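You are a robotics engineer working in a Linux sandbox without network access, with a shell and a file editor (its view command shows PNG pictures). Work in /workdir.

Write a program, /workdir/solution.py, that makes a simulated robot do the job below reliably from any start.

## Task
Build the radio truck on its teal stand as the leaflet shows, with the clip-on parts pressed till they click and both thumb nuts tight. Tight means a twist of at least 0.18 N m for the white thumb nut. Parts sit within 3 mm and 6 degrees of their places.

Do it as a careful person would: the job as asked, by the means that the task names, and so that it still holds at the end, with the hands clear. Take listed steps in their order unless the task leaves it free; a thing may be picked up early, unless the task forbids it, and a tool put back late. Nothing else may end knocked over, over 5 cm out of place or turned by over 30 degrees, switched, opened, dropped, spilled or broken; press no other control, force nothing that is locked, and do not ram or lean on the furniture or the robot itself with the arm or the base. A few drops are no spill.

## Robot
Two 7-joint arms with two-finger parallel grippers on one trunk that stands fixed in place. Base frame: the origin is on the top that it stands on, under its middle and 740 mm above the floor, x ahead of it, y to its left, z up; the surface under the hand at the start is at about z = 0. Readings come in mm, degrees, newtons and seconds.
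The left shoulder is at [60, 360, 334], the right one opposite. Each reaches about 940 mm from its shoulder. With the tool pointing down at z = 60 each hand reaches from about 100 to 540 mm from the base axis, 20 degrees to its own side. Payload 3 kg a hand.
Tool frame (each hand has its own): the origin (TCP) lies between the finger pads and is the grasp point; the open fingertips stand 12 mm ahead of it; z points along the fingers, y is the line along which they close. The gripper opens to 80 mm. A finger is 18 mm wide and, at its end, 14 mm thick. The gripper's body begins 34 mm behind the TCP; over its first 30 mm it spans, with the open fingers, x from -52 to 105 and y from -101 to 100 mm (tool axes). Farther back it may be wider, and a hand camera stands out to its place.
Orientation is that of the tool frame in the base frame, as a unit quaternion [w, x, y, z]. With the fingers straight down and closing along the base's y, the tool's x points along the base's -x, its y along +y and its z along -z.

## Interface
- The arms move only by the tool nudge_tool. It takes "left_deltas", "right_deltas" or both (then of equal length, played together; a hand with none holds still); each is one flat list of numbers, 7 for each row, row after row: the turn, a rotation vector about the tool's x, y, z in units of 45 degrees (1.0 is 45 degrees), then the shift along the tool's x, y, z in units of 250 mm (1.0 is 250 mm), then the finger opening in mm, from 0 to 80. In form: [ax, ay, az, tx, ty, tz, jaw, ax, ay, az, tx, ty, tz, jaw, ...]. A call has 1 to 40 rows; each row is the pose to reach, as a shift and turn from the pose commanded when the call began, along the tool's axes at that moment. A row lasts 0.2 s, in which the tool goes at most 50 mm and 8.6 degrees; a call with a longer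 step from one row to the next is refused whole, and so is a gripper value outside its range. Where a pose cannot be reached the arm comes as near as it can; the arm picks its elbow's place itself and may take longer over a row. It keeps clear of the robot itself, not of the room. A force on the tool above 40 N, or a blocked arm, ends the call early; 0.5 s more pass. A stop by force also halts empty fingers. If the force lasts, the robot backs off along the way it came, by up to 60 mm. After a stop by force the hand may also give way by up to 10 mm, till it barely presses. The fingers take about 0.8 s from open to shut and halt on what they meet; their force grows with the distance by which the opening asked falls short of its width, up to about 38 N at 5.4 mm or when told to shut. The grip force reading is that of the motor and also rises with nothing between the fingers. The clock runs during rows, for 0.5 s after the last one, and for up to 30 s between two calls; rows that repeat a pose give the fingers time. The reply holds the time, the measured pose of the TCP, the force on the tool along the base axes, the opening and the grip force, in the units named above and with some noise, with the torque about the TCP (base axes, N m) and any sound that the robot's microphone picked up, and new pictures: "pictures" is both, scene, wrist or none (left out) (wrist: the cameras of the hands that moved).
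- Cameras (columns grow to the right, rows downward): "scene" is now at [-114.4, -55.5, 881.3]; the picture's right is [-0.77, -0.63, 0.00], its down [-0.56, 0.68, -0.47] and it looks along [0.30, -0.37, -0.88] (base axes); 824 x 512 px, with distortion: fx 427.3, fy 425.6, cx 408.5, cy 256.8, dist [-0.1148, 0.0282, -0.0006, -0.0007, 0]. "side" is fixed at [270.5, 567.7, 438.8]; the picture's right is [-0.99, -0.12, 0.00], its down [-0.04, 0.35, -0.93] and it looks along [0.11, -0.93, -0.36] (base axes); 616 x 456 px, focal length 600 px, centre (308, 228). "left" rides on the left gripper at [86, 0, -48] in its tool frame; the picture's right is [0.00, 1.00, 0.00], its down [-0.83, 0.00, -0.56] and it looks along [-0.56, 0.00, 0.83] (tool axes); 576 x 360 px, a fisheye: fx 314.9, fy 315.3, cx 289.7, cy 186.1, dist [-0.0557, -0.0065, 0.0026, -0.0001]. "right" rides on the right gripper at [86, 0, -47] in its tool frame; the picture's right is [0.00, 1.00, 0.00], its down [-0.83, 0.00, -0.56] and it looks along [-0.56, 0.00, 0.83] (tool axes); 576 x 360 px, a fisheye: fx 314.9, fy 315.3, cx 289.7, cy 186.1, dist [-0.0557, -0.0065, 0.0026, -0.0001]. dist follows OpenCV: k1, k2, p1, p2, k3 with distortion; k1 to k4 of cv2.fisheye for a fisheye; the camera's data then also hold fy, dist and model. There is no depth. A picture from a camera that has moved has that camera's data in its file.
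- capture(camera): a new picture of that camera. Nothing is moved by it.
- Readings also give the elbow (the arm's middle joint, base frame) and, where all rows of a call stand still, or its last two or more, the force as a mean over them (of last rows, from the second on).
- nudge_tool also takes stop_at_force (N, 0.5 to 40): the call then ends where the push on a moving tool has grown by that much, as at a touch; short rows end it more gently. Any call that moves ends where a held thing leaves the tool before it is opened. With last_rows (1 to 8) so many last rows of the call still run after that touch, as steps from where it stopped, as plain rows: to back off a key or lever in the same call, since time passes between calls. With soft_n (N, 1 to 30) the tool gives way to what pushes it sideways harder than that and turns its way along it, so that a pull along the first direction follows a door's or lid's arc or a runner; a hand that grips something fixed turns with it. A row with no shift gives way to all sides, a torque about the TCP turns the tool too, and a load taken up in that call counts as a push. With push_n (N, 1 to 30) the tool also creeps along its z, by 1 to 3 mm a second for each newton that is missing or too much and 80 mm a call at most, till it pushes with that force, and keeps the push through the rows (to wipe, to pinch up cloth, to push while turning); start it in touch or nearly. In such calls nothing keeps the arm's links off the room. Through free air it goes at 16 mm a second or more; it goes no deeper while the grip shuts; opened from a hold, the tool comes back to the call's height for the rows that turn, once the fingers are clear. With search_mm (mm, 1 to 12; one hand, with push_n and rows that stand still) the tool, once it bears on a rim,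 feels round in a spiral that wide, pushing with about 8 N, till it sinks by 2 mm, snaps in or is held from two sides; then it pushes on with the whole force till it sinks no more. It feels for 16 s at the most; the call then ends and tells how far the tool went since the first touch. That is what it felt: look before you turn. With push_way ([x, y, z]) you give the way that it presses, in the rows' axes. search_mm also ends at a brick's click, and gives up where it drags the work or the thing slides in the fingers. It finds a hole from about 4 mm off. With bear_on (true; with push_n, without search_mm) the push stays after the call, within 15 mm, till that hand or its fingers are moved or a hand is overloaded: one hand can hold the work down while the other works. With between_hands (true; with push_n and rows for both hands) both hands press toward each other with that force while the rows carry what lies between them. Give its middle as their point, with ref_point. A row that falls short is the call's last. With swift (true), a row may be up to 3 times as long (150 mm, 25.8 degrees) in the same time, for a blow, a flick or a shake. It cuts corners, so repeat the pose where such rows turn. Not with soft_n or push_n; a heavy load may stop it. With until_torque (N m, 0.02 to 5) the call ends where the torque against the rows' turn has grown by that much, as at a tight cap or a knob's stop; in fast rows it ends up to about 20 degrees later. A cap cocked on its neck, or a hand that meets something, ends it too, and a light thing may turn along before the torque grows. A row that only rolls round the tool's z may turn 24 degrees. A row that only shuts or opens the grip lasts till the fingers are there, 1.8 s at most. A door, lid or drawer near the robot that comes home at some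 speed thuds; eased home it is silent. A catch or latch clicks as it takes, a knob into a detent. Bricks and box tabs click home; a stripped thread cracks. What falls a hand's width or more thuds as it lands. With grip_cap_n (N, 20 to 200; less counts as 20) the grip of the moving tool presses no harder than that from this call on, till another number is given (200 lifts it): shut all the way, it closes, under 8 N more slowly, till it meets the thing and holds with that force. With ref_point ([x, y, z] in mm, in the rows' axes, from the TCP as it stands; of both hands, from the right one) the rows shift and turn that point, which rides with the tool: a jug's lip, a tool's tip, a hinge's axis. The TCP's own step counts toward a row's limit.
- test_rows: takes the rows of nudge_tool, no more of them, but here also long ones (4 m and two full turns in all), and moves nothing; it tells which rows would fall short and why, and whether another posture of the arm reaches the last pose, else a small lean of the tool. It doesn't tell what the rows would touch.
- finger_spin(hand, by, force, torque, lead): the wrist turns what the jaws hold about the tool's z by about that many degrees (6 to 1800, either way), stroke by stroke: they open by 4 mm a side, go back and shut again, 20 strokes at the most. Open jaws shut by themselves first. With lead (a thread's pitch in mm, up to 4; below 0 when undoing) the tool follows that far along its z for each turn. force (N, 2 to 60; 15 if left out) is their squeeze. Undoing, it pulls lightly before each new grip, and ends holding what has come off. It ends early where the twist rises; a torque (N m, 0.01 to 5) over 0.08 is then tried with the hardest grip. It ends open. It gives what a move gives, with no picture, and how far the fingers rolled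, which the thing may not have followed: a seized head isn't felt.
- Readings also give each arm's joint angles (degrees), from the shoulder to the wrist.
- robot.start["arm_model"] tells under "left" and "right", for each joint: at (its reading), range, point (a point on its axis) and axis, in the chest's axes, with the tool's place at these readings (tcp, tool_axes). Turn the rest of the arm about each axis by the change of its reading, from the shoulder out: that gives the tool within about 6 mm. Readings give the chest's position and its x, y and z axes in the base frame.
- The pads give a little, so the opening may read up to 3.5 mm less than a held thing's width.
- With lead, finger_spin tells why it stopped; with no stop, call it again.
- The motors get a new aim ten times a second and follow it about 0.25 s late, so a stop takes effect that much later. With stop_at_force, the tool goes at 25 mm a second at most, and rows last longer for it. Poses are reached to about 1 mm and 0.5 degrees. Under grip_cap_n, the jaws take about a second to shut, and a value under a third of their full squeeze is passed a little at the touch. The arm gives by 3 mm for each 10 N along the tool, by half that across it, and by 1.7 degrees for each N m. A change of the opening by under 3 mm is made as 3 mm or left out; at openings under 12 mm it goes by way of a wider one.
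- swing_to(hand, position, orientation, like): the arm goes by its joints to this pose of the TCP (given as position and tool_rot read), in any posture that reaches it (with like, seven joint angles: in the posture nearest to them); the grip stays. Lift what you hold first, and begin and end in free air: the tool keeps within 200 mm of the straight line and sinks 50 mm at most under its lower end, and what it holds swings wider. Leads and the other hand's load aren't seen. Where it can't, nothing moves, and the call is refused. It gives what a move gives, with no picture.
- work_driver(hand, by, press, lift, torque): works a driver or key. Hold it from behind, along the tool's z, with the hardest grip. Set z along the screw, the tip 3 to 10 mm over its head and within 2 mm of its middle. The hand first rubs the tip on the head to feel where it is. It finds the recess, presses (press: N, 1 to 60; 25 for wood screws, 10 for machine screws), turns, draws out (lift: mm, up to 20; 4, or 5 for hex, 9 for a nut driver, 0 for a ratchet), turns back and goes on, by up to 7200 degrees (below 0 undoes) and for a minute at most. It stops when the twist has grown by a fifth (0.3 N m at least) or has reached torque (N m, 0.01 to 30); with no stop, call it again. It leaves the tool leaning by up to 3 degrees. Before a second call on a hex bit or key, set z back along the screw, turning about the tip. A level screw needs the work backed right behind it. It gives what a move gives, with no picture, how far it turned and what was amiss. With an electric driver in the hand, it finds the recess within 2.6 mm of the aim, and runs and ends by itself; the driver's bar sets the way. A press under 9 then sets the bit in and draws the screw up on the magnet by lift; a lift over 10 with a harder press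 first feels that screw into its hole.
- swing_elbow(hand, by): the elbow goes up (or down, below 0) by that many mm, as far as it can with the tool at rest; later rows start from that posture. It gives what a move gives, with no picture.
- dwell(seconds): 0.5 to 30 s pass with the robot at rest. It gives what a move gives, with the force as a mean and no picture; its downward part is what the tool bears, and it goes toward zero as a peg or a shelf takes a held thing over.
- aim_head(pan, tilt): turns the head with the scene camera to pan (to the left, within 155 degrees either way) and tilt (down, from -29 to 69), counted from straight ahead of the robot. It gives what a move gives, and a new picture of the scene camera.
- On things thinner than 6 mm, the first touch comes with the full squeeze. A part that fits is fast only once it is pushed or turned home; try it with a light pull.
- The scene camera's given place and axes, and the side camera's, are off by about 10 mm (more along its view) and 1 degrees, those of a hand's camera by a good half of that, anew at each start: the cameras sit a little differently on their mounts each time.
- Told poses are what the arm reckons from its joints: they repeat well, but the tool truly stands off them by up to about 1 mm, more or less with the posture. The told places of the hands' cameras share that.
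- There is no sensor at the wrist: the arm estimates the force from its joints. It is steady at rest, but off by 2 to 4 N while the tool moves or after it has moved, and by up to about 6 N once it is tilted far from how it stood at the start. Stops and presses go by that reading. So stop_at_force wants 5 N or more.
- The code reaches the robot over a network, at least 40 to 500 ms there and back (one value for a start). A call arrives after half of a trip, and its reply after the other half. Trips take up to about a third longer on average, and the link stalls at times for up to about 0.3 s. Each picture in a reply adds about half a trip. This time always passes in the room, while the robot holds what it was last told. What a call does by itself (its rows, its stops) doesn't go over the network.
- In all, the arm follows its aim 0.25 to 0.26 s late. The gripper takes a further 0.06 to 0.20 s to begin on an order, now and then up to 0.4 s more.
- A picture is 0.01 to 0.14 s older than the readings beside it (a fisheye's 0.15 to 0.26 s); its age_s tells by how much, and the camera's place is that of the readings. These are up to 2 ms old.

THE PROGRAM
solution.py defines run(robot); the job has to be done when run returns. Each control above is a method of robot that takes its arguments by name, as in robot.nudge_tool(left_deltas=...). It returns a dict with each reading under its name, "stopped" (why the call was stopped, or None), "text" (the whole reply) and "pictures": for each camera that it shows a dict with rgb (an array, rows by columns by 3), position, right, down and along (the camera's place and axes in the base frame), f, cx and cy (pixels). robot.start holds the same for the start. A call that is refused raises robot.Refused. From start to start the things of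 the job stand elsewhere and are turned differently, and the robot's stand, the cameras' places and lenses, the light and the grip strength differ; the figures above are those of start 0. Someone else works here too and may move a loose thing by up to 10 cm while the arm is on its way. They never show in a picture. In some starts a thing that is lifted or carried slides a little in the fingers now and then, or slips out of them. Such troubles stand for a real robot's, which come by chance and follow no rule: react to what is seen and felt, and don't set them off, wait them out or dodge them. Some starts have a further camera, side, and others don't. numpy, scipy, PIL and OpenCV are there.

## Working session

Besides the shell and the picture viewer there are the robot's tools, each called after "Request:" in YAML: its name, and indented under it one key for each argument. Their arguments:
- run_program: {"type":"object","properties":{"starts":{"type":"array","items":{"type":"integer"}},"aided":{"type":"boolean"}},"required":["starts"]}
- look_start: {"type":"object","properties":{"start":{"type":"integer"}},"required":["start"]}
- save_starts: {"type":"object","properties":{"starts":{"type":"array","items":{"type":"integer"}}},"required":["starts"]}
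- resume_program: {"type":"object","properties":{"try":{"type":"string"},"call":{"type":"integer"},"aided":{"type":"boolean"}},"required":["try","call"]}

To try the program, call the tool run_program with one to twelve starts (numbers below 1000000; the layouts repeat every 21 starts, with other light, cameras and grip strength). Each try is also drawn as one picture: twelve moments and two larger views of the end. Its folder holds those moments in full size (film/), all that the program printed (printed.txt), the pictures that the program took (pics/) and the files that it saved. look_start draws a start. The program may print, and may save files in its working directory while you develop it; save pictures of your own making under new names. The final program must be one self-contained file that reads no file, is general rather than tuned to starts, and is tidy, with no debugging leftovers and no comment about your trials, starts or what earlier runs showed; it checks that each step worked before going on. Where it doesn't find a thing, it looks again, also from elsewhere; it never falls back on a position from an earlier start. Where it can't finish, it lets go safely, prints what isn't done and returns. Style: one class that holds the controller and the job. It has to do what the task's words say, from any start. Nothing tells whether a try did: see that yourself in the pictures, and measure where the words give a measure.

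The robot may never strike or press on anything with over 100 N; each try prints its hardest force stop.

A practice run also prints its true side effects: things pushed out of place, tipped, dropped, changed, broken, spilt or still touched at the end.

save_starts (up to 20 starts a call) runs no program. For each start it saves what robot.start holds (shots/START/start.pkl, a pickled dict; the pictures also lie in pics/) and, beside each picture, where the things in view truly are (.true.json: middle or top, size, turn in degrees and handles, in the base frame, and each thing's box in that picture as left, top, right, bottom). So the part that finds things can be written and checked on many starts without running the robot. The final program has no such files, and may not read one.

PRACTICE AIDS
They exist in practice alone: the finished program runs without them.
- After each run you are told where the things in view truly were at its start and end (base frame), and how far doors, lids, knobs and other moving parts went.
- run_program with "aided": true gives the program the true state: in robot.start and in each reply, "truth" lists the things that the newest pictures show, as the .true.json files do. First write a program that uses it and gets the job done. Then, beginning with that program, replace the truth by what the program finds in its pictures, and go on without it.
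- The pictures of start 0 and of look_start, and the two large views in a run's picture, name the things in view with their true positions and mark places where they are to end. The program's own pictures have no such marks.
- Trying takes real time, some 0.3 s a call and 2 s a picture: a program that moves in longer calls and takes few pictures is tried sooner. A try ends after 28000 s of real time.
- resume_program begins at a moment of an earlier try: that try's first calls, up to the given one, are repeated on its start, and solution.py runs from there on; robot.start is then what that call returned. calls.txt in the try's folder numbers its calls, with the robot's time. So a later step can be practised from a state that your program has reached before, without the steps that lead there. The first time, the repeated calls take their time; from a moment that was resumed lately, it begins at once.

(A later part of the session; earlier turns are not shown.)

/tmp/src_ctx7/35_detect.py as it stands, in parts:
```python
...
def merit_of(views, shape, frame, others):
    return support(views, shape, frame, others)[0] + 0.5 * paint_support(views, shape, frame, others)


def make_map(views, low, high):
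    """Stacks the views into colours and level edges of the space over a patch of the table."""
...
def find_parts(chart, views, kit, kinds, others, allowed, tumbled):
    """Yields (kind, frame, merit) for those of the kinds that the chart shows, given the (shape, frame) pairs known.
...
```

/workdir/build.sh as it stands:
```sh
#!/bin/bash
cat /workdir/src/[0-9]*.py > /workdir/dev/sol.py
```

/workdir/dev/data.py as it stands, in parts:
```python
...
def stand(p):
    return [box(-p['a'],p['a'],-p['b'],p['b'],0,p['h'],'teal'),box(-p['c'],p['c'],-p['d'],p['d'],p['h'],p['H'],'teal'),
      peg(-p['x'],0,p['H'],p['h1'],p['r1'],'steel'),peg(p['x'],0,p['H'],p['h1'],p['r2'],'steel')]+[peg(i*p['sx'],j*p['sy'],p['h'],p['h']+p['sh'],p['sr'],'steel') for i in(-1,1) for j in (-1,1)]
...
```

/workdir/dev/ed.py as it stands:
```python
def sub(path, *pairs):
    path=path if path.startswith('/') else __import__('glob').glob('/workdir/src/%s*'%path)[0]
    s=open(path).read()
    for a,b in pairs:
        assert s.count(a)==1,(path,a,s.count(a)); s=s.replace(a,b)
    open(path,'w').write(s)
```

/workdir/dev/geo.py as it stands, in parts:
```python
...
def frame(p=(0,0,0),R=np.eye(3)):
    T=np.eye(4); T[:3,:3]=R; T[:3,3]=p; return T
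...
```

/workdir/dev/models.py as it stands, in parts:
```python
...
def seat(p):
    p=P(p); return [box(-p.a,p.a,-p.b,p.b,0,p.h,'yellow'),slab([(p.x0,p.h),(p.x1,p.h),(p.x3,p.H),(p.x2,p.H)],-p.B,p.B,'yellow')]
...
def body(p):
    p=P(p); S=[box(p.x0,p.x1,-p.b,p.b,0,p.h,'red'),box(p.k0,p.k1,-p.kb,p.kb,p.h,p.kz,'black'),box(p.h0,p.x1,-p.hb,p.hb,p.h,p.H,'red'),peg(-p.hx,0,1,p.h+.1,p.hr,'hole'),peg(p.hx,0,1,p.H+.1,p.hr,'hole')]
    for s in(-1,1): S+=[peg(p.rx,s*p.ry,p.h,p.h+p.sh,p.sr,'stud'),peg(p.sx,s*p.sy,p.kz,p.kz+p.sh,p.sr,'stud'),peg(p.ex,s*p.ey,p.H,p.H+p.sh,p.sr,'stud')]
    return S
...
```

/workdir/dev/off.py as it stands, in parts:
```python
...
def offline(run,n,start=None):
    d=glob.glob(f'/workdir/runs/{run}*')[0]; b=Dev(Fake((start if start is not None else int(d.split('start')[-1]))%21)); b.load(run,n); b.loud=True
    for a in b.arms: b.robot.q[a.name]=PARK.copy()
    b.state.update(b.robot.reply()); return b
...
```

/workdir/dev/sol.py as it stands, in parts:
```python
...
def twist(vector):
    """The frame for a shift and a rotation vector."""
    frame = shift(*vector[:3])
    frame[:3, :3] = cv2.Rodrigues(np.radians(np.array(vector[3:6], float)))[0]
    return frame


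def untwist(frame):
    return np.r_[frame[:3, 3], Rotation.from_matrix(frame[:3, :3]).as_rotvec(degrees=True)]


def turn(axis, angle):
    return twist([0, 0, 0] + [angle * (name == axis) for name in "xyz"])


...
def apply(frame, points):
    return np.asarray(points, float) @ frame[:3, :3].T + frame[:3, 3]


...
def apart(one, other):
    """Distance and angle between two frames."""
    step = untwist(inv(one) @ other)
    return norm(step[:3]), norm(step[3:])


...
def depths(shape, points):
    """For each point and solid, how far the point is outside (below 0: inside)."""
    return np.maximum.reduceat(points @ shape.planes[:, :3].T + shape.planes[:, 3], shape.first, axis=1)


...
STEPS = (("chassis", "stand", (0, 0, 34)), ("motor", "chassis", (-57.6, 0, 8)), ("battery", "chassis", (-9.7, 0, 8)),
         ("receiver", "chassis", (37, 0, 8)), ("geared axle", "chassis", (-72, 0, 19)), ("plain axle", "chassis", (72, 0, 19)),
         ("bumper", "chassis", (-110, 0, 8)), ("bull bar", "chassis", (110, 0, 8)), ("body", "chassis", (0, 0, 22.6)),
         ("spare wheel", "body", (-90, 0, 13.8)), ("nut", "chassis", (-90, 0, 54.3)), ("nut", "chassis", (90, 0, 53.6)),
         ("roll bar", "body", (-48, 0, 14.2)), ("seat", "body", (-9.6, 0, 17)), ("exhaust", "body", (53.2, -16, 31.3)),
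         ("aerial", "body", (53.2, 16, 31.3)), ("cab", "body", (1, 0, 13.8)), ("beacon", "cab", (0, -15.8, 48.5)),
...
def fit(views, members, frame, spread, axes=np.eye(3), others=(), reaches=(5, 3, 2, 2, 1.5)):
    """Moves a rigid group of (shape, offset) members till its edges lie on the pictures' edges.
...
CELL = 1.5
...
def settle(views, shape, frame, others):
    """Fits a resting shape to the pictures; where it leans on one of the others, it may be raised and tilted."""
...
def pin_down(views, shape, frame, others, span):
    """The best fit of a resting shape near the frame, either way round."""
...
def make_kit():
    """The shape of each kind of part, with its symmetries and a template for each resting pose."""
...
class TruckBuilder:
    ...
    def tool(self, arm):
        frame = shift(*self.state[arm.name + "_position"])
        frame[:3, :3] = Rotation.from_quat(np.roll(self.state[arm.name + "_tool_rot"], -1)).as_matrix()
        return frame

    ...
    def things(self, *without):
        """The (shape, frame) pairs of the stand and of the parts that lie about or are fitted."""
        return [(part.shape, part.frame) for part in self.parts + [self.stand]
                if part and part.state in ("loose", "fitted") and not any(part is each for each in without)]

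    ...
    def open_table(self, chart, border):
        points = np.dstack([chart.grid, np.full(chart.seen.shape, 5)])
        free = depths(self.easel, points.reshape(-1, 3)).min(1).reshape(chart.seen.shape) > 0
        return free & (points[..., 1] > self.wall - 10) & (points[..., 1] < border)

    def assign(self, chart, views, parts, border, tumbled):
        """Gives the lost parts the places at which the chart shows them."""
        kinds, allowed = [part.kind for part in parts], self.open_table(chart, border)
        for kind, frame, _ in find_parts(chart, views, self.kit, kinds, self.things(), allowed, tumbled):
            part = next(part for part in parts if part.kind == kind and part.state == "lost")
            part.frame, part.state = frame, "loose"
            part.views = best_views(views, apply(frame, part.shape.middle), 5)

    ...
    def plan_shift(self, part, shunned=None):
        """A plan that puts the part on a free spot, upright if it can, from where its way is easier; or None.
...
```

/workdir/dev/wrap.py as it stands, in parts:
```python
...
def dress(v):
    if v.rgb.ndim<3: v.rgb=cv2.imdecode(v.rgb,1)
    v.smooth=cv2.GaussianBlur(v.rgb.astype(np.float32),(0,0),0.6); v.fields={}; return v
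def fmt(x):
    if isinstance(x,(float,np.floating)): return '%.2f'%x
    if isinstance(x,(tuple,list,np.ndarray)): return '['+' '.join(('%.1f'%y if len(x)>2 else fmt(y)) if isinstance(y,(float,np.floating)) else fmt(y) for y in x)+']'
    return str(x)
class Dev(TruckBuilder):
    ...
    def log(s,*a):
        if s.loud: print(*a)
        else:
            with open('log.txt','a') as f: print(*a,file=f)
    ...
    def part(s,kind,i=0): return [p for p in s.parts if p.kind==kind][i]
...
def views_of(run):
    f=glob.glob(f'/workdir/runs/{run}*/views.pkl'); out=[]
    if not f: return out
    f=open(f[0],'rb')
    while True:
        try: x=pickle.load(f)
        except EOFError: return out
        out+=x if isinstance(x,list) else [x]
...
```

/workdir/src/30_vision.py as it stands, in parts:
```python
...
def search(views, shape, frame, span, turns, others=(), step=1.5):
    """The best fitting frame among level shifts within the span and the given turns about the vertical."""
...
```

View /workdir/m1.png

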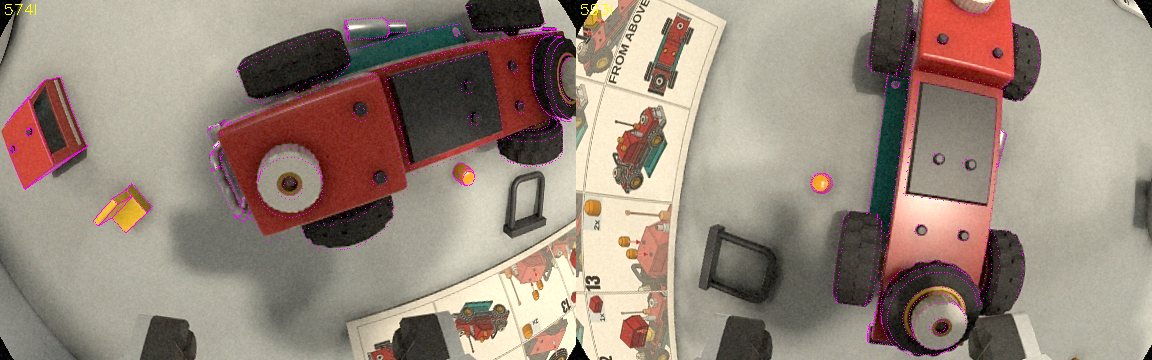

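```bash
cd /workdir
cut -c1-200 runs/052_start2/printed.txt | tail -8; tail -3 runs/052_start2/calls.txt; tail -3 runs/052_start2/log.txt | cut -c1-100
```

```text
The roll bar slipped out of the fingers.
/workdir/dev/sol.py:711: RuntimeWarning: overflow encountered in multiply
  return cv2.distanceTransform(1 - mask, cv2.DIST_L2, 3) * CELL <= margin
Not fitted: roll bar, seat, exhaust, aerial, cab, beacon, beacon
calls 595 1149 s cpu 335 MB 746
593 1461.0 s nudge_tool
594 1493.3 s swing_to
595 1496.3 s swing_to
561 shut 49.20 50.60 30.60 [-0.5 -0.4 -0.4 0.1 0.1 -0.2]
564   SLIP stopped (right hand): the held thing left the tool; the commanded pose is now the measure
593 seek roll bar 13 [[roll bar loose] [exhaust loose]]
```

```bash
cd /workdir/dev; export OMP_NUM_THREADS=1; cat > /tmp/t1.py <<'E'
import sys; sys.path.insert(0,'/workdir/dev')
from off import *
b=offline('052_start2',519); vs=[dress(v) for v in views_of('052_start2') if 564<v.n<=593]
p=b.part('roll bar'); e=b.part('exhaust')
print([v.tool[:3,3].round() for v in views_of('052_start2') if 552<v.n<570])
for c in ((330,48),(380,-20),(420,-100)):
    p.state='lost'; e.state='lost'
    b.assign(make_map(vs,np.array(c)-170,np.array(c)+170),vs,[p,e],b.border+220,True); print(c,p.state,untwist(p.frame).round(),e.state,untwist(e.frame).round())
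    if p.state=='loose':
        pl=b.plan_shift(p); print(pl and (pl.cost,pl.after), merit_of(p.views,p.shape,p.frame,b.things(p)))
E
python3 /tmp/t1.py 2>&1 | cut -c1-200 | head -20; sed -n '/^def make_map/,$p' ../src/35_detect.py | sed -n '/^def footprint/,/^def settle/p;/^def find_parts/,$p'
```

```text
/workdir/dev/sol.py:775: RuntimeWarning: overflow encountered in multiply
  return cv2.distanceTransform(1 - mask, cv2.DIST_L2, 3) * CELL <= margin
[array([ 462., -164.,  136.]), array([ 463., -165.,   57.]), array([518., -51., 166.])]
(330, 48) loose [489. 103.   9.  -8. -96.  -7.] loose [503. 107.   7.  58. -76.  58.]
(np.float64(1.057531272695706), np.float64(3.754220257942908)) 0.9660152238181879
(380, -20) loose [489. 103.   9.  -8. -96.  -7.] loose [498.  83.   7. -77. -64. -77.]
(np.float64(0.9234800261097722), np.float64(3.754220257942908)) 0.9661182664950494
(420, -100) lost [489. 103.   9.  -8. -96.  -7.] loose [ 526. -104.    7.  -67.  -71.  -67.]
def footprint(chart, shape, frame, margin):
    mask = np.zeros(chart.seen.shape, np.uint8)
    cells = ((apply(frame, shape.skin)[:, :2] - chart.low) / CELL).round().astype(int)
    mask[tuple(cells[((cells >= 0) & (cells < mask.shape)).all(1)].T)] = 1
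    return cv2.distanceTransform(1 - mask, cv2.DIST_L2, 3) * CELL <= margin


def overlap(shape, frame, others):
    """The largest share of a shape that lies well inside one of the others."""
    points = apply(frame, shape.skin[::3])
    return max([(depths(other, apply(inv(place), points)).min(1) < -1.5).mean() for other, place in others
                if norm(apply(place, other.middle) - apply(frame, shape.middle)) < other.radius + shape.radius] + [0])


def settle(views, shape, frame, others):
def find_parts(chart, views, kit, kinds, others, allowed, tumbled):
    """Yields (kind, frame, merit) for those of the kinds that the chart shows, given the (shape, frame) pairs known.

    Unless they may have tumbled, parts that stand firmly are only sought the right way up."""
    stack, others = evidence(chart), list(others)
    strength = cv2.dilate(cv2.blur(norm(chart.edges[1:7], axis=3).max(0), (5, 5)), np.ones((17, 17)))
    busy = allowed & (chart.seen > 0.1) & ((strength > 0.25) | (norm(hues(chart.colours[3]), axis=2) > 0.3))
    busy[1::2], busy[:, 1::2] = False, False
    for shape, frame in others:
        if shape is not kit["stand"]:
            busy &= ~footprint(chart, shape, frame, 3)
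    for kind in sorted(kinds, key=FINDING_ORDER.index):
        shape, options = kit[kind], []
        templates = [each for each in shape.templates
                     if tumbled or each.pose[2, 2] > (-0.5 if kind in UNSTEADY else 0.99)]
        for score, frame in proposals(chart, stack, busy, shape, templates, 6)[:10]:
            near = best_views(views, apply(frame, shape.middle), 6)
            if near and score > 0.3:
                frame = settle(near, shape, frame, others)
                if overlap(shape, frame, others) < 0.03:
                    options.append((merit_of(near, shape, frame, others) + 0.6 * score, frame))
        merit, frame = max(options, key=lambda each: each[0], default=(0, None))
        if merit > 0.62:
            frame = pin_down(best_views(views, apply(frame, shape.middle), 8), shape, frame, others, shape.radius / 6)
            others.append((shape, frame))
            busy &= ~footprint(chart, shape, frame, 6)
            stack[:, :, RIM:-RIM, RIM:-RIM] *= ~footprint(chart, shape, frame, 2)
            yield kind, frame, merit


def long_lines(chart, axis, length):
    """Where the chart has a long straight edge on the table whose normal is the given axis."""
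    strength = np.maximum(chart.edges[0, ..., 0] * (2 * axis - 1), 0)
    strength = cv2.dilate(strength, np.ones((3, 1) if axis == 0 else (1, 3)))
    size = int(length / CELL) | 1
    return cv2.blur(strength, (size, 1) if axis == 0 else (1, size))


def find_wall(chart, nearest):
    """The y of the crease between the table and the wall on the right, or None."""
    ys = chart.grid[0, :, 1]
    seen = chart.seen > 0.3
    profile = (long_lines(chart, 1, 10) * seen).sum(0) / (seen.sum(0) + 60) * (ys < nearest)
    return ys[profile > 0.6 * profile.max()].max() + 3 if profile.max() > 0.25 else None


def find_easels(chart, nearest):
    """The foot's x and the span in y of each leaflet."""
    feature = np.log(chart.colours[0, ..., 0] / chart.colours[0, ..., 2])
    paper = cv2.blur(((feature > 0.07) & (feature < 0.35)).astype(np.float32), (21, 5))
    feet = (long_lines(chart, 0, 30) > 0.25) & (np.roll(paper, -5, 0) > 0.45) & (chart.grid[..., 0] > nearest)
    feet = cv2.morphologyEx(feet.astype(np.uint8), cv2.MORPH_CLOSE, np.ones((1, 41)))
    count, labels = cv2.connectedComponents(feet)
    found = []
    for label in range(1, count):
        xs, ys = chart.grid[labels == label].T
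        ends = ys.min() - 4, ys.max() + (4 if ys.max() < chart.grid[0, -1, 1] - 30 else 600)
        if np.ptp(ys) > (200 if ends[1] - ends[0] < 600 else 30):
            found.append((np.percentile(xs, 5), *ends))
    return found


def resting_poses(shape, symmetries):
    """The frames in which the shape rests on a table, with its middle over the origin; upright comes first."""
    points = shape.middle + np.mgrid[-11:12, -11:12, -11:12].reshape(3, -1).T * np.ptp(shape.corners, axis=0) / 23
    shape.centre = points[depths(shape, points).min(1) < 0].mean(0)
    planes = np.unique(ConvexHull(shape.corners).equations.round(4) + 0.0, axis=0)
    heights = -(planes[:, :3] @ shape.centre + planes[:, 3])
    feet = shape.centre + planes[:, :3] * heights[:, None]
    stable = (feet @ planes[:, :3].T + planes[:, 3]).max(1) < 0.02
    downs = []
    for down in sorted(planes[stable, :3], key=lambda way: round(way[2], 2) + abs(way[1]) / 10):
        if all((symmetries[:, :3, :3] @ down @ known).max() < 0.96 for known in downs):
            downs.append(unit(down * (abs(down) > 0.03)))
    poses = []
    for down in downs:
        axis = np.cross(down, [0, 0, -1]) if abs(down[2]) < 0.9999 else np.array([0, 1, 0])
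        pose = twist(np.r_[0, 0, 0, unit(axis) * np.degrees(np.arccos(np.clip(-down[2], -1, 1)))])
        poses.append(shift(*-apply(pose, shape.middle)[:2], -apply(pose, shape.corners)[:, 2].min()) @ pose)
    return poses


def make_template(shape, pose, dice):
    """The level edges and painted spots that a resting shape shows from above, and the turns that tell it apart."""
    eyes = [np.array([x, y, 300.0]) for x, y in ((0, 0), (150, 40), (-40, 150), (-150, -40), (40, -150))]
    points, tangents = map(np.vstack, zip(*(outline(shape, pose, eye) for eye in eyes)))
    level = dice.choice(np.flatnonzero((abs(tangents[:, 2]) < 0.6) & (points[:, 2] < LEVELS[-1] + 4)), 110)
    spots = apply(pose, shape.spots)
    shown = np.flatnonzero((sum(~hidden(shape, pose, spots, eye) for eye in eyes) >= 3) & (spots[:, 2] < LEVELS[-1] + 4))
    shown = shown[np.linspace(0, len(shown) - 1, 40).astype(int)]
    alike = (shape.symmetries[:, :3, :3] @ pose[2, :3] @ pose[2, :3] > 0.999).sum()
    span = norm(points[:, :2], axis=1).max()
    return Record(pose=pose, edges=points[level], angles=np.degrees(np.arctan2(tangents[level, 0], -tangents[level, 1])),
                  spots=spots[shown], paints=BINS + shape.paints[shown],
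                  turns=np.arange(0, 360 / alike, min(15, 190 / span)))


def make_kit():
    """The shape of each kind of part, with its symmetries and a template for each resting pose."""
    kit, dice = {}, np.random.default_rng(0)
    for kind, solids in SOLIDS.items():
        shape = kit[kind] = make_shape(solids)
        shape.symmetries = SYMMETRIES[kind]
        inside = depths(shape, shape.skin)
        colours = shape.colours[np.where(inside < 0.01, np.arange(len(solids)), -1).argmax(1)]
        groups = [dice.permutation(np.flatnonzero(colours == paint)) for paint in PAINTS]
        groups = [group[:int(6 * len(group) ** 0.5)] for group in groups]
        shape.spots, shape.paints = shape.skin[np.concatenate(groups)], np.repeat(range(len(PAINTS)), list(map(len, groups)))
        poses = [pose for pose in resting_poses(shape, shape.symmetries) if apply(pose, shape.centre)[2] < 45]
        shape.templates = [make_template(shape, pose, dice) for pose in poses if kind != "stand"]
    for template in kit["exhaust"].templates:
        template.spots = apply(template.pose, np.linspace((0, 0, 3), (0, 0, 40), 20))
        template.paints = np.full(20, GLINT)
    return kit


def best_views(views, point, count):
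    """The nearest views that have the point well inside their picture and in plain sight."""
    shown = [view for view in views if in_picture(view, project(view, point), 12)
             and not any(hidden(*blocker, point[None], view.frame[:3, 3])[0] for blocker in view.blockers)]
    return sorted(shown, key=lambda view: norm(view.frame[:3, 3] - point))[:count]
```

```bash
cd /workdir/dev; export OMP_NUM_THREADS=1; python3 - <<'E'
from ed import sub
sub('30_',('''    """The best fitting frame among level shifts within the span and the given turns about the vertical."""''','''    """The best fitting frame among level shifts within the span and the given turns about the shape's middle."""'''),
('''    for angle in turns:
        place = middle @ turn("z", angle) @ inv(middle) @ frame
''','''    for angles in turns:
        place = middle @ twist(np.r_[0, 0, 0, angles]) @ inv(middle) @ frame
'''))
sub('35_',('''    turns = [(0,)] if upright.sum() > 2 else [(angle - step, angle, angle + step) for angle in (0, 180)[:3 - upright.sum()]]
    options = [frame] + [search(views, shape, frame, span, each, others) for each in turns]
    options = [settle(views, shape, option, others) for option in options]
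    return max(options, key=lambda option: merit_of(views, shape, option, others))
''','''    turns = [(0,)] if upright.sum() > 2 else [(angle - step, angle, angle + step) for angle in (0, 180)[:3 - upright.sum()]]
    options = [frame] + [search(views, shape, frame, span, np.outer(each, (0, 0, 1)), others) for each in turns]
    options = [settle(views, shape, option, others) for option in options]
    return max(options, key=lambda option: merit_of(views, shape, option, others) - loyalty * apart(option, frame)[1] / 180)


def find_near(views, shape, seat, others):
    """The frame of a part that should be on its seat but may be askew, and the merit of that fit."""
    turns = np.mgrid[-2:3, -2:3, -1:2].reshape(3, -1).T * min(12, 400 / shape.radius) @ seat[:3, :3].T
    options = [seat] + [search(views[-1:], shape, seat, 9, each, others) for each in (turns, [(0, 0, 180)])]
    options = [fit(views, [(shape, np.eye(4))], option, (2, 2, 2, 2, 2, 3), others=others) for option in options]
    merits = [merit_of(views, shape, option, others) + 0.08 * (option is options[0]) for option in options]
    return options[np.argmax(merits)], max(merits)
'''),('def pin_down(views, shape, frame, others, span):','def pin_down(views, shape, frame, others, span, loyalty=0):'),
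('''either way round."""''','''either way round; turning it round costs the loyalty."""'''),
('cv2.distanceTransform(1 - mask, cv2.DIST_L2, 3) * CELL <= margin','cv2.distanceTransform(1 - mask, cv2.DIST_L2, 3) <= margin / CELL'))
E
cd ..; ./build.sh; cd dev; cat > /tmp/t2.py <<'E'
import sys,re,time; sys.path.insert(0,'/workdir/dev')
from held import *
kit=make_kit()
def go(r,vs,kind,tag=''):
    v=vs[-1]; th=[(k,T) for k,T,s in v.things if s!='held']; f=[(k,T) for k,T,s in v.things if k==kind and s=='fitted']
    T=min(f,key=lambda x:norm(x[1][:3,3]-v.tool[:3,3]))[1]; others=[(kit[k],U) for k,U in th if U is not T and norm(U[:3,3]-T[:3,3])<250]
    t=time.time(); F,m=find_near(vs,kit[kind],T,others); d=depths(kit[kind],apply(inv(T)@F,kit[kind].corners)).min(1).max()
    print(r[9:],v.n,kind,'m %.2f out %.1f'%(m,d),fmt(untwist(inv(T)@F)),'%.1fs'%(time.time()-t),tag)
for r in ('052_start0','052_start1','052_start2','052_start8'):
    V={v.n:v for v in views_of(r)}
    for l in open(f'/workdir/runs/{r}/log.txt'):
        m=re.match(r'(\d+) inspect (.*) (True|False)',l)
        if m and int(m[1])<1870 and m[3]=='False': go(r,[dress(V[int(m[1])])],m[2])
    for ns in {'052_start0':[(1696,1698,1700)],'052_start2':[tuple(n for n in V if 366<n<380)[:3]]}.get(r,[]):
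        for k in ('battery','geared axle','plain axle','chassis'): go(r,[dress(V[n]) for n in ns],k,'audit')
E
python3 /tmp/t2.py 2>&1 | cut -c1-150 | head -40
```

```text
0 577 chassis m 0.78 out 2.2 [-0.5 -0.9 -0.8 0.8 -0.2 -0.2] 0.7s 
0 635 battery m 0.65 out 2.0 [-1.9 1.1 -0.2 0.2 0.3 0.5] 0.3s 
0 731 geared axle m 0.74 out 1.3 [-0.7 0.9 -0.6 -0.0 0.0 0.1] 0.5s 
0 794 plain axle m 0.81 out 1.7 [-1.9 0.6 -0.7 0.1 -0.0 0.5] 0.6s 
0 1797 body m 0.39 out 16.0 [5.4 7.9 0.1 6.4 6.3 -3.1] 0.6s 
0 1834 spare wheel m 0.27 out 7.7 [-4.2 -9.5 -0.0 -0.1 -0.2 179.9] 0.6s 
0 1866 nut m 0.20 out 14.1 [9.3 7.7 0.6 -12.1 0.0 -12.0] 0.6s 
0 1700 battery m 0.95 out 2.0 [-0.8 0.9 -0.9 -0.3 2.6 0.2] 0.5s audit
0 1700 geared axle m 0.80 out 1.3 [-0.3 0.1 -0.9 -0.7 -0.0 0.6] 0.5s audit
0 1700 plain axle m 0.55 out 14.6 [1.5 -4.4 0.8 14.1 -13.3 7.8] 0.9s audit
0 1700 chassis m 0.46 out 1.8 [-0.5 1.1 -0.2 2.0 -0.4 -0.2] 0.8s audit
1 255 chassis m 0.74 out 2.7 [-0.5 -1.3 0.1 0.1 0.3 0.7] 0.7s 
1 316 motor m 0.55 out 8.8 [4.5 -0.4 0.8 0.2 23.7 -0.7] 0.4s 
2 137 chassis m 0.79 out 1.9 [-0.3 -1.2 0.5 -0.3 0.0 -0.3] 0.5s 
2 158 motor m 0.93 out 1.0 [-0.3 -0.5 0.7 0.7 -0.1 -0.3] 0.4s 
2 199 battery m 0.65 out 1.1 [0.7 -1.0 0.1 0.1 0.2 -0.1] 0.4s 
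2 253 geared axle m 0.86 out 0.7 [-0.7 0.2 -0.0 -0.3 0.0 0.1] 0.5s 
2 277 plain axle m 0.93 out 0.2 [-0.1 -0.0 -0.1 -0.2 0.2 0.1] 0.7s 
2 403 body m 0.98 out 1.6 [-0.9 -0.9 0.2 -0.1 -0.2 0.2] 0.6s 
2 438 spare wheel m 0.71 out 2.3 [-1.3 -1.4 -1.2 -0.0 -0.4 0.1] 0.7s 
2 376 battery m 0.79 out 1.0 [-0.5 -0.7 0.3 0.2 0.2 0.7] 0.6s audit
2 376 geared axle m 0.82 out 1.2 [-0.8 -0.5 0.1 0.1 -0.3 0.5] 0.6s audit
2 376 plain axle m 0.84 out 1.2 [-0.3 0.5 1.0 -0.3 -0.2 0.4] 0.9s audit
2 376 chassis m 0.54 out 1.5 [0.3 -0.7 0.7 -0.2 -0.2 0.4] 0.8s audit
8 241 chassis m 0.86 out 1.2 [-0.5 0.2 -0.8 -0.3 -0.1 -0.4] 0.5s 
```

```bash
cd /workdir/dev; export OMP_NUM_THREADS=1 OPENBLAS_NUM_THREADS=1; sed -i 's/        if merit > 0.62:/        if merit > least:/; s/def find_parts(chart, views, kit, kinds, others, allowed, tumbled):/def find_parts(chart, views, kit, kinds, others, allowed, tumbled, least=0.62):/' ../src/35_detect.py; ../build.sh; cat > /tmp/t3.py <<'E'
import sys; sys.path.insert(0,'/workdir/dev')
from off import *
for r in sys.argv[1:]:
    n=min(int(f.split('state')[-1][:-4]) for f in glob.glob(f'/workdir/runs/{r}/state*')); b=offline(r,n)
    vs=[]
    for v in views_of(r):
        if len(v.things)>1: break
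        vs.append(dress(v))
    vs=vs[-22:]
    x,y=b.stand.frame[:2,3]; ch=make_map(vs,(-30,y-620),(x+340,y+585)); al=b.open_table(ch,b.border+220); oth=[(b.stand.shape,b.stand.frame),(b.easel,np.eye(4))]
    b.easel.skin=np.zeros((1,3))-999
    F=list(find_parts(ch,vs,b.kit,[s[0] for s in STEPS],oth,al,True)); print(r,len(vs),'true',' '.join('%s %.2f'%(k[:5],m) for k,f,m in F),flush=True)
    oth+=[(b.kit[k],f) for k,f,m in F]; out=[]
    for k in dict.fromkeys(s[0] for s in STEPS):
        out+=['%s %.2f(%d,%d)'%(k[:5],m,f[0,3]-x,f[1,3]-y) for k,f,m in find_parts(ch,vs,b.kit,[k],oth,al,True,0.6)]
    print('   false',' '.join(out),flush=True)
E
(python3 /tmp/t3.py 052_start0 052_start1 > /tmp/a.txt 2>&1 &  python3 /tmp/t3.py 052_start2 052_start8 > /tmp/b.txt 2>&1; wait); cat /tmp/a.txt /tmp/b.txt | cut -c1-420 | head -20
```

```text
052_start0 22 true body 1.46 chass 1.19 cab 1.24 geare 1.00 plain 1.10 spare 1.27 roll  1.17 batte 0.98 recei 1.11 seat 1.22 nut 1.36 nut 1.34 aeria 0.81 beaco 1.17 beaco 1.10 bumpe 1.10 bull  1.26 motor 0.78 exhau 0.91
   false chass 0.78(-138,-329) motor 0.87(299,-360) recei 0.87(21,409) bumpe 0.62(-185,-415) bull  0.91(277,-346) nut 0.91(148,450) roll  1.18(75,313) exhau 0.86(63,326) beaco 0.68(150,383)
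052_start1 22 true body 1.42 chass 1.03 cab 1.27 geare 1.12 plain 1.24 spare 1.39 roll  1.42 batte 1.42 recei 1.09 seat 1.28 nut 1.49 nut 1.14 aeria 0.91 beaco 1.30 beaco 1.16 bumpe 0.95 bull  1.03 motor 0.79 exhau 0.98
   false chass 0.68(-125,-214) motor 0.62(177,467) recei 0.97(37,383) bumpe 0.73(82,509) bull  0.94(117,-49) nut 1.07(77,0) roll  0.95(-79,290) exhau 0.97(-60,307) beaco 0.80(149,381)
052_start2 22 true body 1.48 chass 1.10 cab 0.79 geare 1.06 plain 0.75 spare 1.05 roll  1.34 batte 1.21 recei 1.08 seat 1.19 nut 1.10 nut 0.94 aeria 0.98 beaco 0.92 beaco 0.71 bumpe 1.00 bull  1.18 motor 0.66 exhau 0.82
   false recei 0.97(-96,365) bumpe 0.73(151,-268) bull  1.24(151,-264) spare 0.60(122,272) nut 0.79(-133,-29) roll  1.31(117,307) exhau 0.92(142,267)
052_start8 22 true body 1.42 chass 1.04 cab 1.27 geare 1.13 plain 1.09 spare 1.46 roll  1.21 batte 1.30 recei 1.11 seat 1.32 nut 1.36 nut 1.34 aeria 0.94 beaco 1.14 beaco 0.98 bumpe 0.98 bull  1.28 motor 0.68 exhau 0.98
   false chass 0.76(-166,-524) motor 0.73(-1,-529) recei 0.93(-25,405) bumpe 0.66(-26,-136) bull  1.28(66,-261) spare 0.68(-43,163) nut 1.23(149,450) roll  1.19(-16,146) exhau 0.90(71,-43) aeria 0.60(151,382) cab 0.73(191,519) beaco 0.79(150,382)
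```

```bash
cd /workdir; sed -n '1,22p' src/35_detect.py | cut -c1-170; sed -n '/^def make_map/,/^def footprint/p' src/35_detect.py
```

```text
# ---------------------------------------------------------------- finding parts on the table

CELL = 1.5
LEVELS = np.array([0, 4, 8, 12, 16, 21, 27, 33, 41, 49, 55])
BINS, RIM = 12, 90
# Logarithms of red over green, blue over green and brightness over the table's, then how far each may stray.
PAINTS = {"black": (0.02, 0, -1.0, 0.12, 0.15, 0.45), "grey": (0, 0.04, -0.45, 0.1, 0.1, 0.35),
          "metal": (0, 0.02, 0, 0.1, 0.1, 0.5), "white": (0.04, -0.05, 0.3, 0.1, 0.1, 0.35),
          "red": (1.0, -0.08, -0.25, 0.45, 0.25, 0.7), "green": (-0.6, -0.45, -0.35, 0.35, 0.3, 0.7),
          "blue": (-0.3, 0.45, -0.35, 0.25, 0.3, 0.7), "yellow": (0.23, -1.0, -0.3, 0.17, 0.6, 0.8),
          "orange": (0.6, -0.65, -0.4, 0.3, 0.45, 0.7), "amber": (0.5, -1.0, -0.2, 0.25, 0.55, 0.7),
          "brass": (0.17, -0.35, -0.3, 0.14, 0.3, 0.6), "teal": (-0.7, 0, -0.2, 0.45, 0.15, 0.7)}
GLINT = BINS + len(PAINTS)
# Large and plainly coloured parts are found first, so that small grey ones are not mistaken for bits of them.
FINDING_ORDER = ("body", "chassis", "cab", "geared axle", "plain axle", "spare wheel", "roll bar", "battery", "receiver",
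                 "seat", "nut", "aerial", "beacon", "bumper", "bull bar", "motor", "exhaust")
UNSTEADY = ("roll bar", "bull bar", "exhaust")


def hues(colours):
def make_map(views, low, high):
    """Stacks the views into colours and level edges of the space over a patch of the table."""
    grid = np.mgrid[low[0]:high[0]:CELL, low[1]:high[1]:CELL].transpose(1, 2, 0)
    sums = np.zeros((len(LEVELS),) + grid.shape[:2] + (6,), np.float32)
    for view in views:
        eye = view.frame[:3, 3]
        coarse = np.dstack([grid[::4, ::4], np.full(grid[::4, ::4].shape[:2], 10)])
        distance, pixels = norm(coarse - eye, axis=2), project(view, coarse)
        weight = in_picture(view, pixels, 8) * np.clip(3 * eye[2] / distance - 1.6, 0, 1) * (250 / np.maximum(distance, 200))
        for shape, frame in view.blockers:
            weight[weight > 0] *= ~hidden(shape, frame, coarse[weight > 0], eye)
        weight = cv2.blur(cv2.erode(weight.astype(np.float32), np.ones((3, 3))), (3, 3))
        if weight.sum() < 10:
            continue
        left, top, width, height = cv2.boundingRect((weight > 0).astype(np.uint8))
        inner = np.s_[top:top + height, left:left + width]
        fine = np.mgrid[0:4 * height - 3, 0:4 * width - 3][::-1].transpose(1, 2, 0) / 4
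        weight = sample(weight[inner], fine)[..., None]
        for level, height in enumerate(LEVELS):
            pixels = sample(project(view, coarse[inner] + [0, 0, height - 10]).astype(np.float32), fine)
            image = sample(view.smooth, pixels) * (100 / view.grey)
            layer = np.dstack([image, edge_field(image), np.ones_like(weight)]) * weight * in_picture(view, pixels)[..., None]
            sums[level, 4 * top:4 * top + len(fine), 4 * left:4 * left + fine.shape[1]] += layer
    weights = sums[..., 5:]
    colours = (sums[..., :3] + 1) / (weights + 0.01) + 2
    ground = cv2.resize(colours[0].mean(2), None, fx=0.25, fy=0.25, interpolation=cv2.INTER_AREA)
    ground = cv2.medianBlur(np.clip(ground, 0, 255).astype(np.uint8), 7)
    ground = cv2.blur(cv2.morphologyEx(ground, cv2.MORPH_CLOSE, np.ones((13, 13))), (5, 5))
    colours /= cv2.resize(ground, grid.shape[1::-1])[..., None] + np.float32(1)
    return Record(low=np.array(low[:2], float), grid=grid, colours=colours, edges=sums[..., 3:5] / (weights + 0.3),
                  seen=weights[2, ..., 0])


def evidence(chart):
    """Per level, how well each cell bears out an edge of each direction and each paint (0 to 100), with a rim round it."""
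    angles = 2 * np.pi * np.arange(BINS) / BINS
    stack = np.zeros((len(LEVELS), GLINT + 1) + tuple(np.add(chart.seen.shape, 2 * RIM)), np.int8)
    for layers, colours, edges in zip(stack[..., RIM:-RIM, RIM:-RIM], chart.colours, chart.edges):
        edges = cv2.GaussianBlur(edges, (0, 0), 0.7)
        for layer, angle in zip(layers, angles):
            layer[:] = 100 * (edges[..., 1] * np.sin(angle) - edges[..., 0] * np.cos(angle))
        features = hues(colours)
        for layer, paint in zip(layers[BINS:], PAINTS.values()):
            layer[:] = 100 * likeness(features, np.float32(paint))
        ridge = features[..., 2] - cv2.GaussianBlur(features[..., 2], (0, 0), 4)
        layers[GLINT] = np.clip(ridge * 8, -1, 1.2) * layers[BINS + list(PAINTS).index("metal")]
        layers[BINS + list(PAINTS).index("metal")] *= abs(features[..., 2]) > 0.09
    return stack


def offsets(stack, points, layers):
    """Places in the flattened stack of points given from the chart's corner."""
    cells = (points[:, :2] / CELL).round().astype(int) + RIM
    return np.array([abs(points[:, 2:] - LEVELS).argmin(1), layers, *cells.T]).T @ stack.strides


def scan(stack, cells, template, turns):
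    """For each cell, a template's best score over the given turns, and that turn."""
    scores, flat = [], stack.ravel()
    for angle in turns:
        frame = turn("z", angle)
        bins = ((template.angles + angle) * BINS / 180).round().astype(int) % BINS
        edges, spots = offsets(stack, apply(frame, template.edges), bins), offsets(stack, apply(frame, template.spots), template.paints)
        scores.append(flat[cells + edges[:, None]].mean(0) + 0.4 * flat[cells + spots[:, None]].mean(0))
    return np.max(scores, 0) / 100, np.array(turns)[np.argmax(scores, 0)]


def proposals(chart, stack, busy, shape, templates, count):
    """The best scoring frames of a shape by each of the templates, among the busy cells of the chart."""
    paint, size = BINS + np.bincount(shape.paints).argmax(), int(shape.radius / CELL / 1.5) | 1
    share = cv2.blur(stack[1:8, paint, RIM:-RIM, RIM:-RIM].max(0).astype(np.float32), (size, size))
    busy = busy & (cv2.dilate(share, np.ones((size, size))) > 15)
    cells, places, found = np.argwhere(busy) @ stack.strides[2:], chart.grid[busy], []
    for template in templates if len(cells) else ():
        scores, turns = scan(stack, cells, template, template.turns)
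        for _ in range(count):
            best = scores.argmax()
            found.append((scores[best], shift(*places[best]) @ turn("z", turns[best]) @ template.pose))
            scores[norm(places - places[best], axis=1) < 7] = -1
    return sorted(found, key=lambda each: -each[0])


def footprint(chart, shape, frame, margin):
```

```bash
cd /workdir; wc -l src/*.py; cat build.sh; cat dev/full.py
```

```text
   176 src/10_geo.py
   162 src/20_parts.py
   299 src/30_vision.py
   300 src/35_detect.py
   125 src/40_kin.py
   151 src/45_grip.py
   365 src/50_robot.py
   117 src/55_find.py
   174 src/60_plan.py
    69 src/70_handle.py
   206 src/75_seat.py
    97 src/80_job.py
  2241 total
#!/bin/bash
cat /workdir/src/[0-9]*.py > /workdir/dev/sol.py
import sys,os; sys.path.insert(0,'/workdir/dev')
from wrap import *
run=runner(lambda b: b.build())
```

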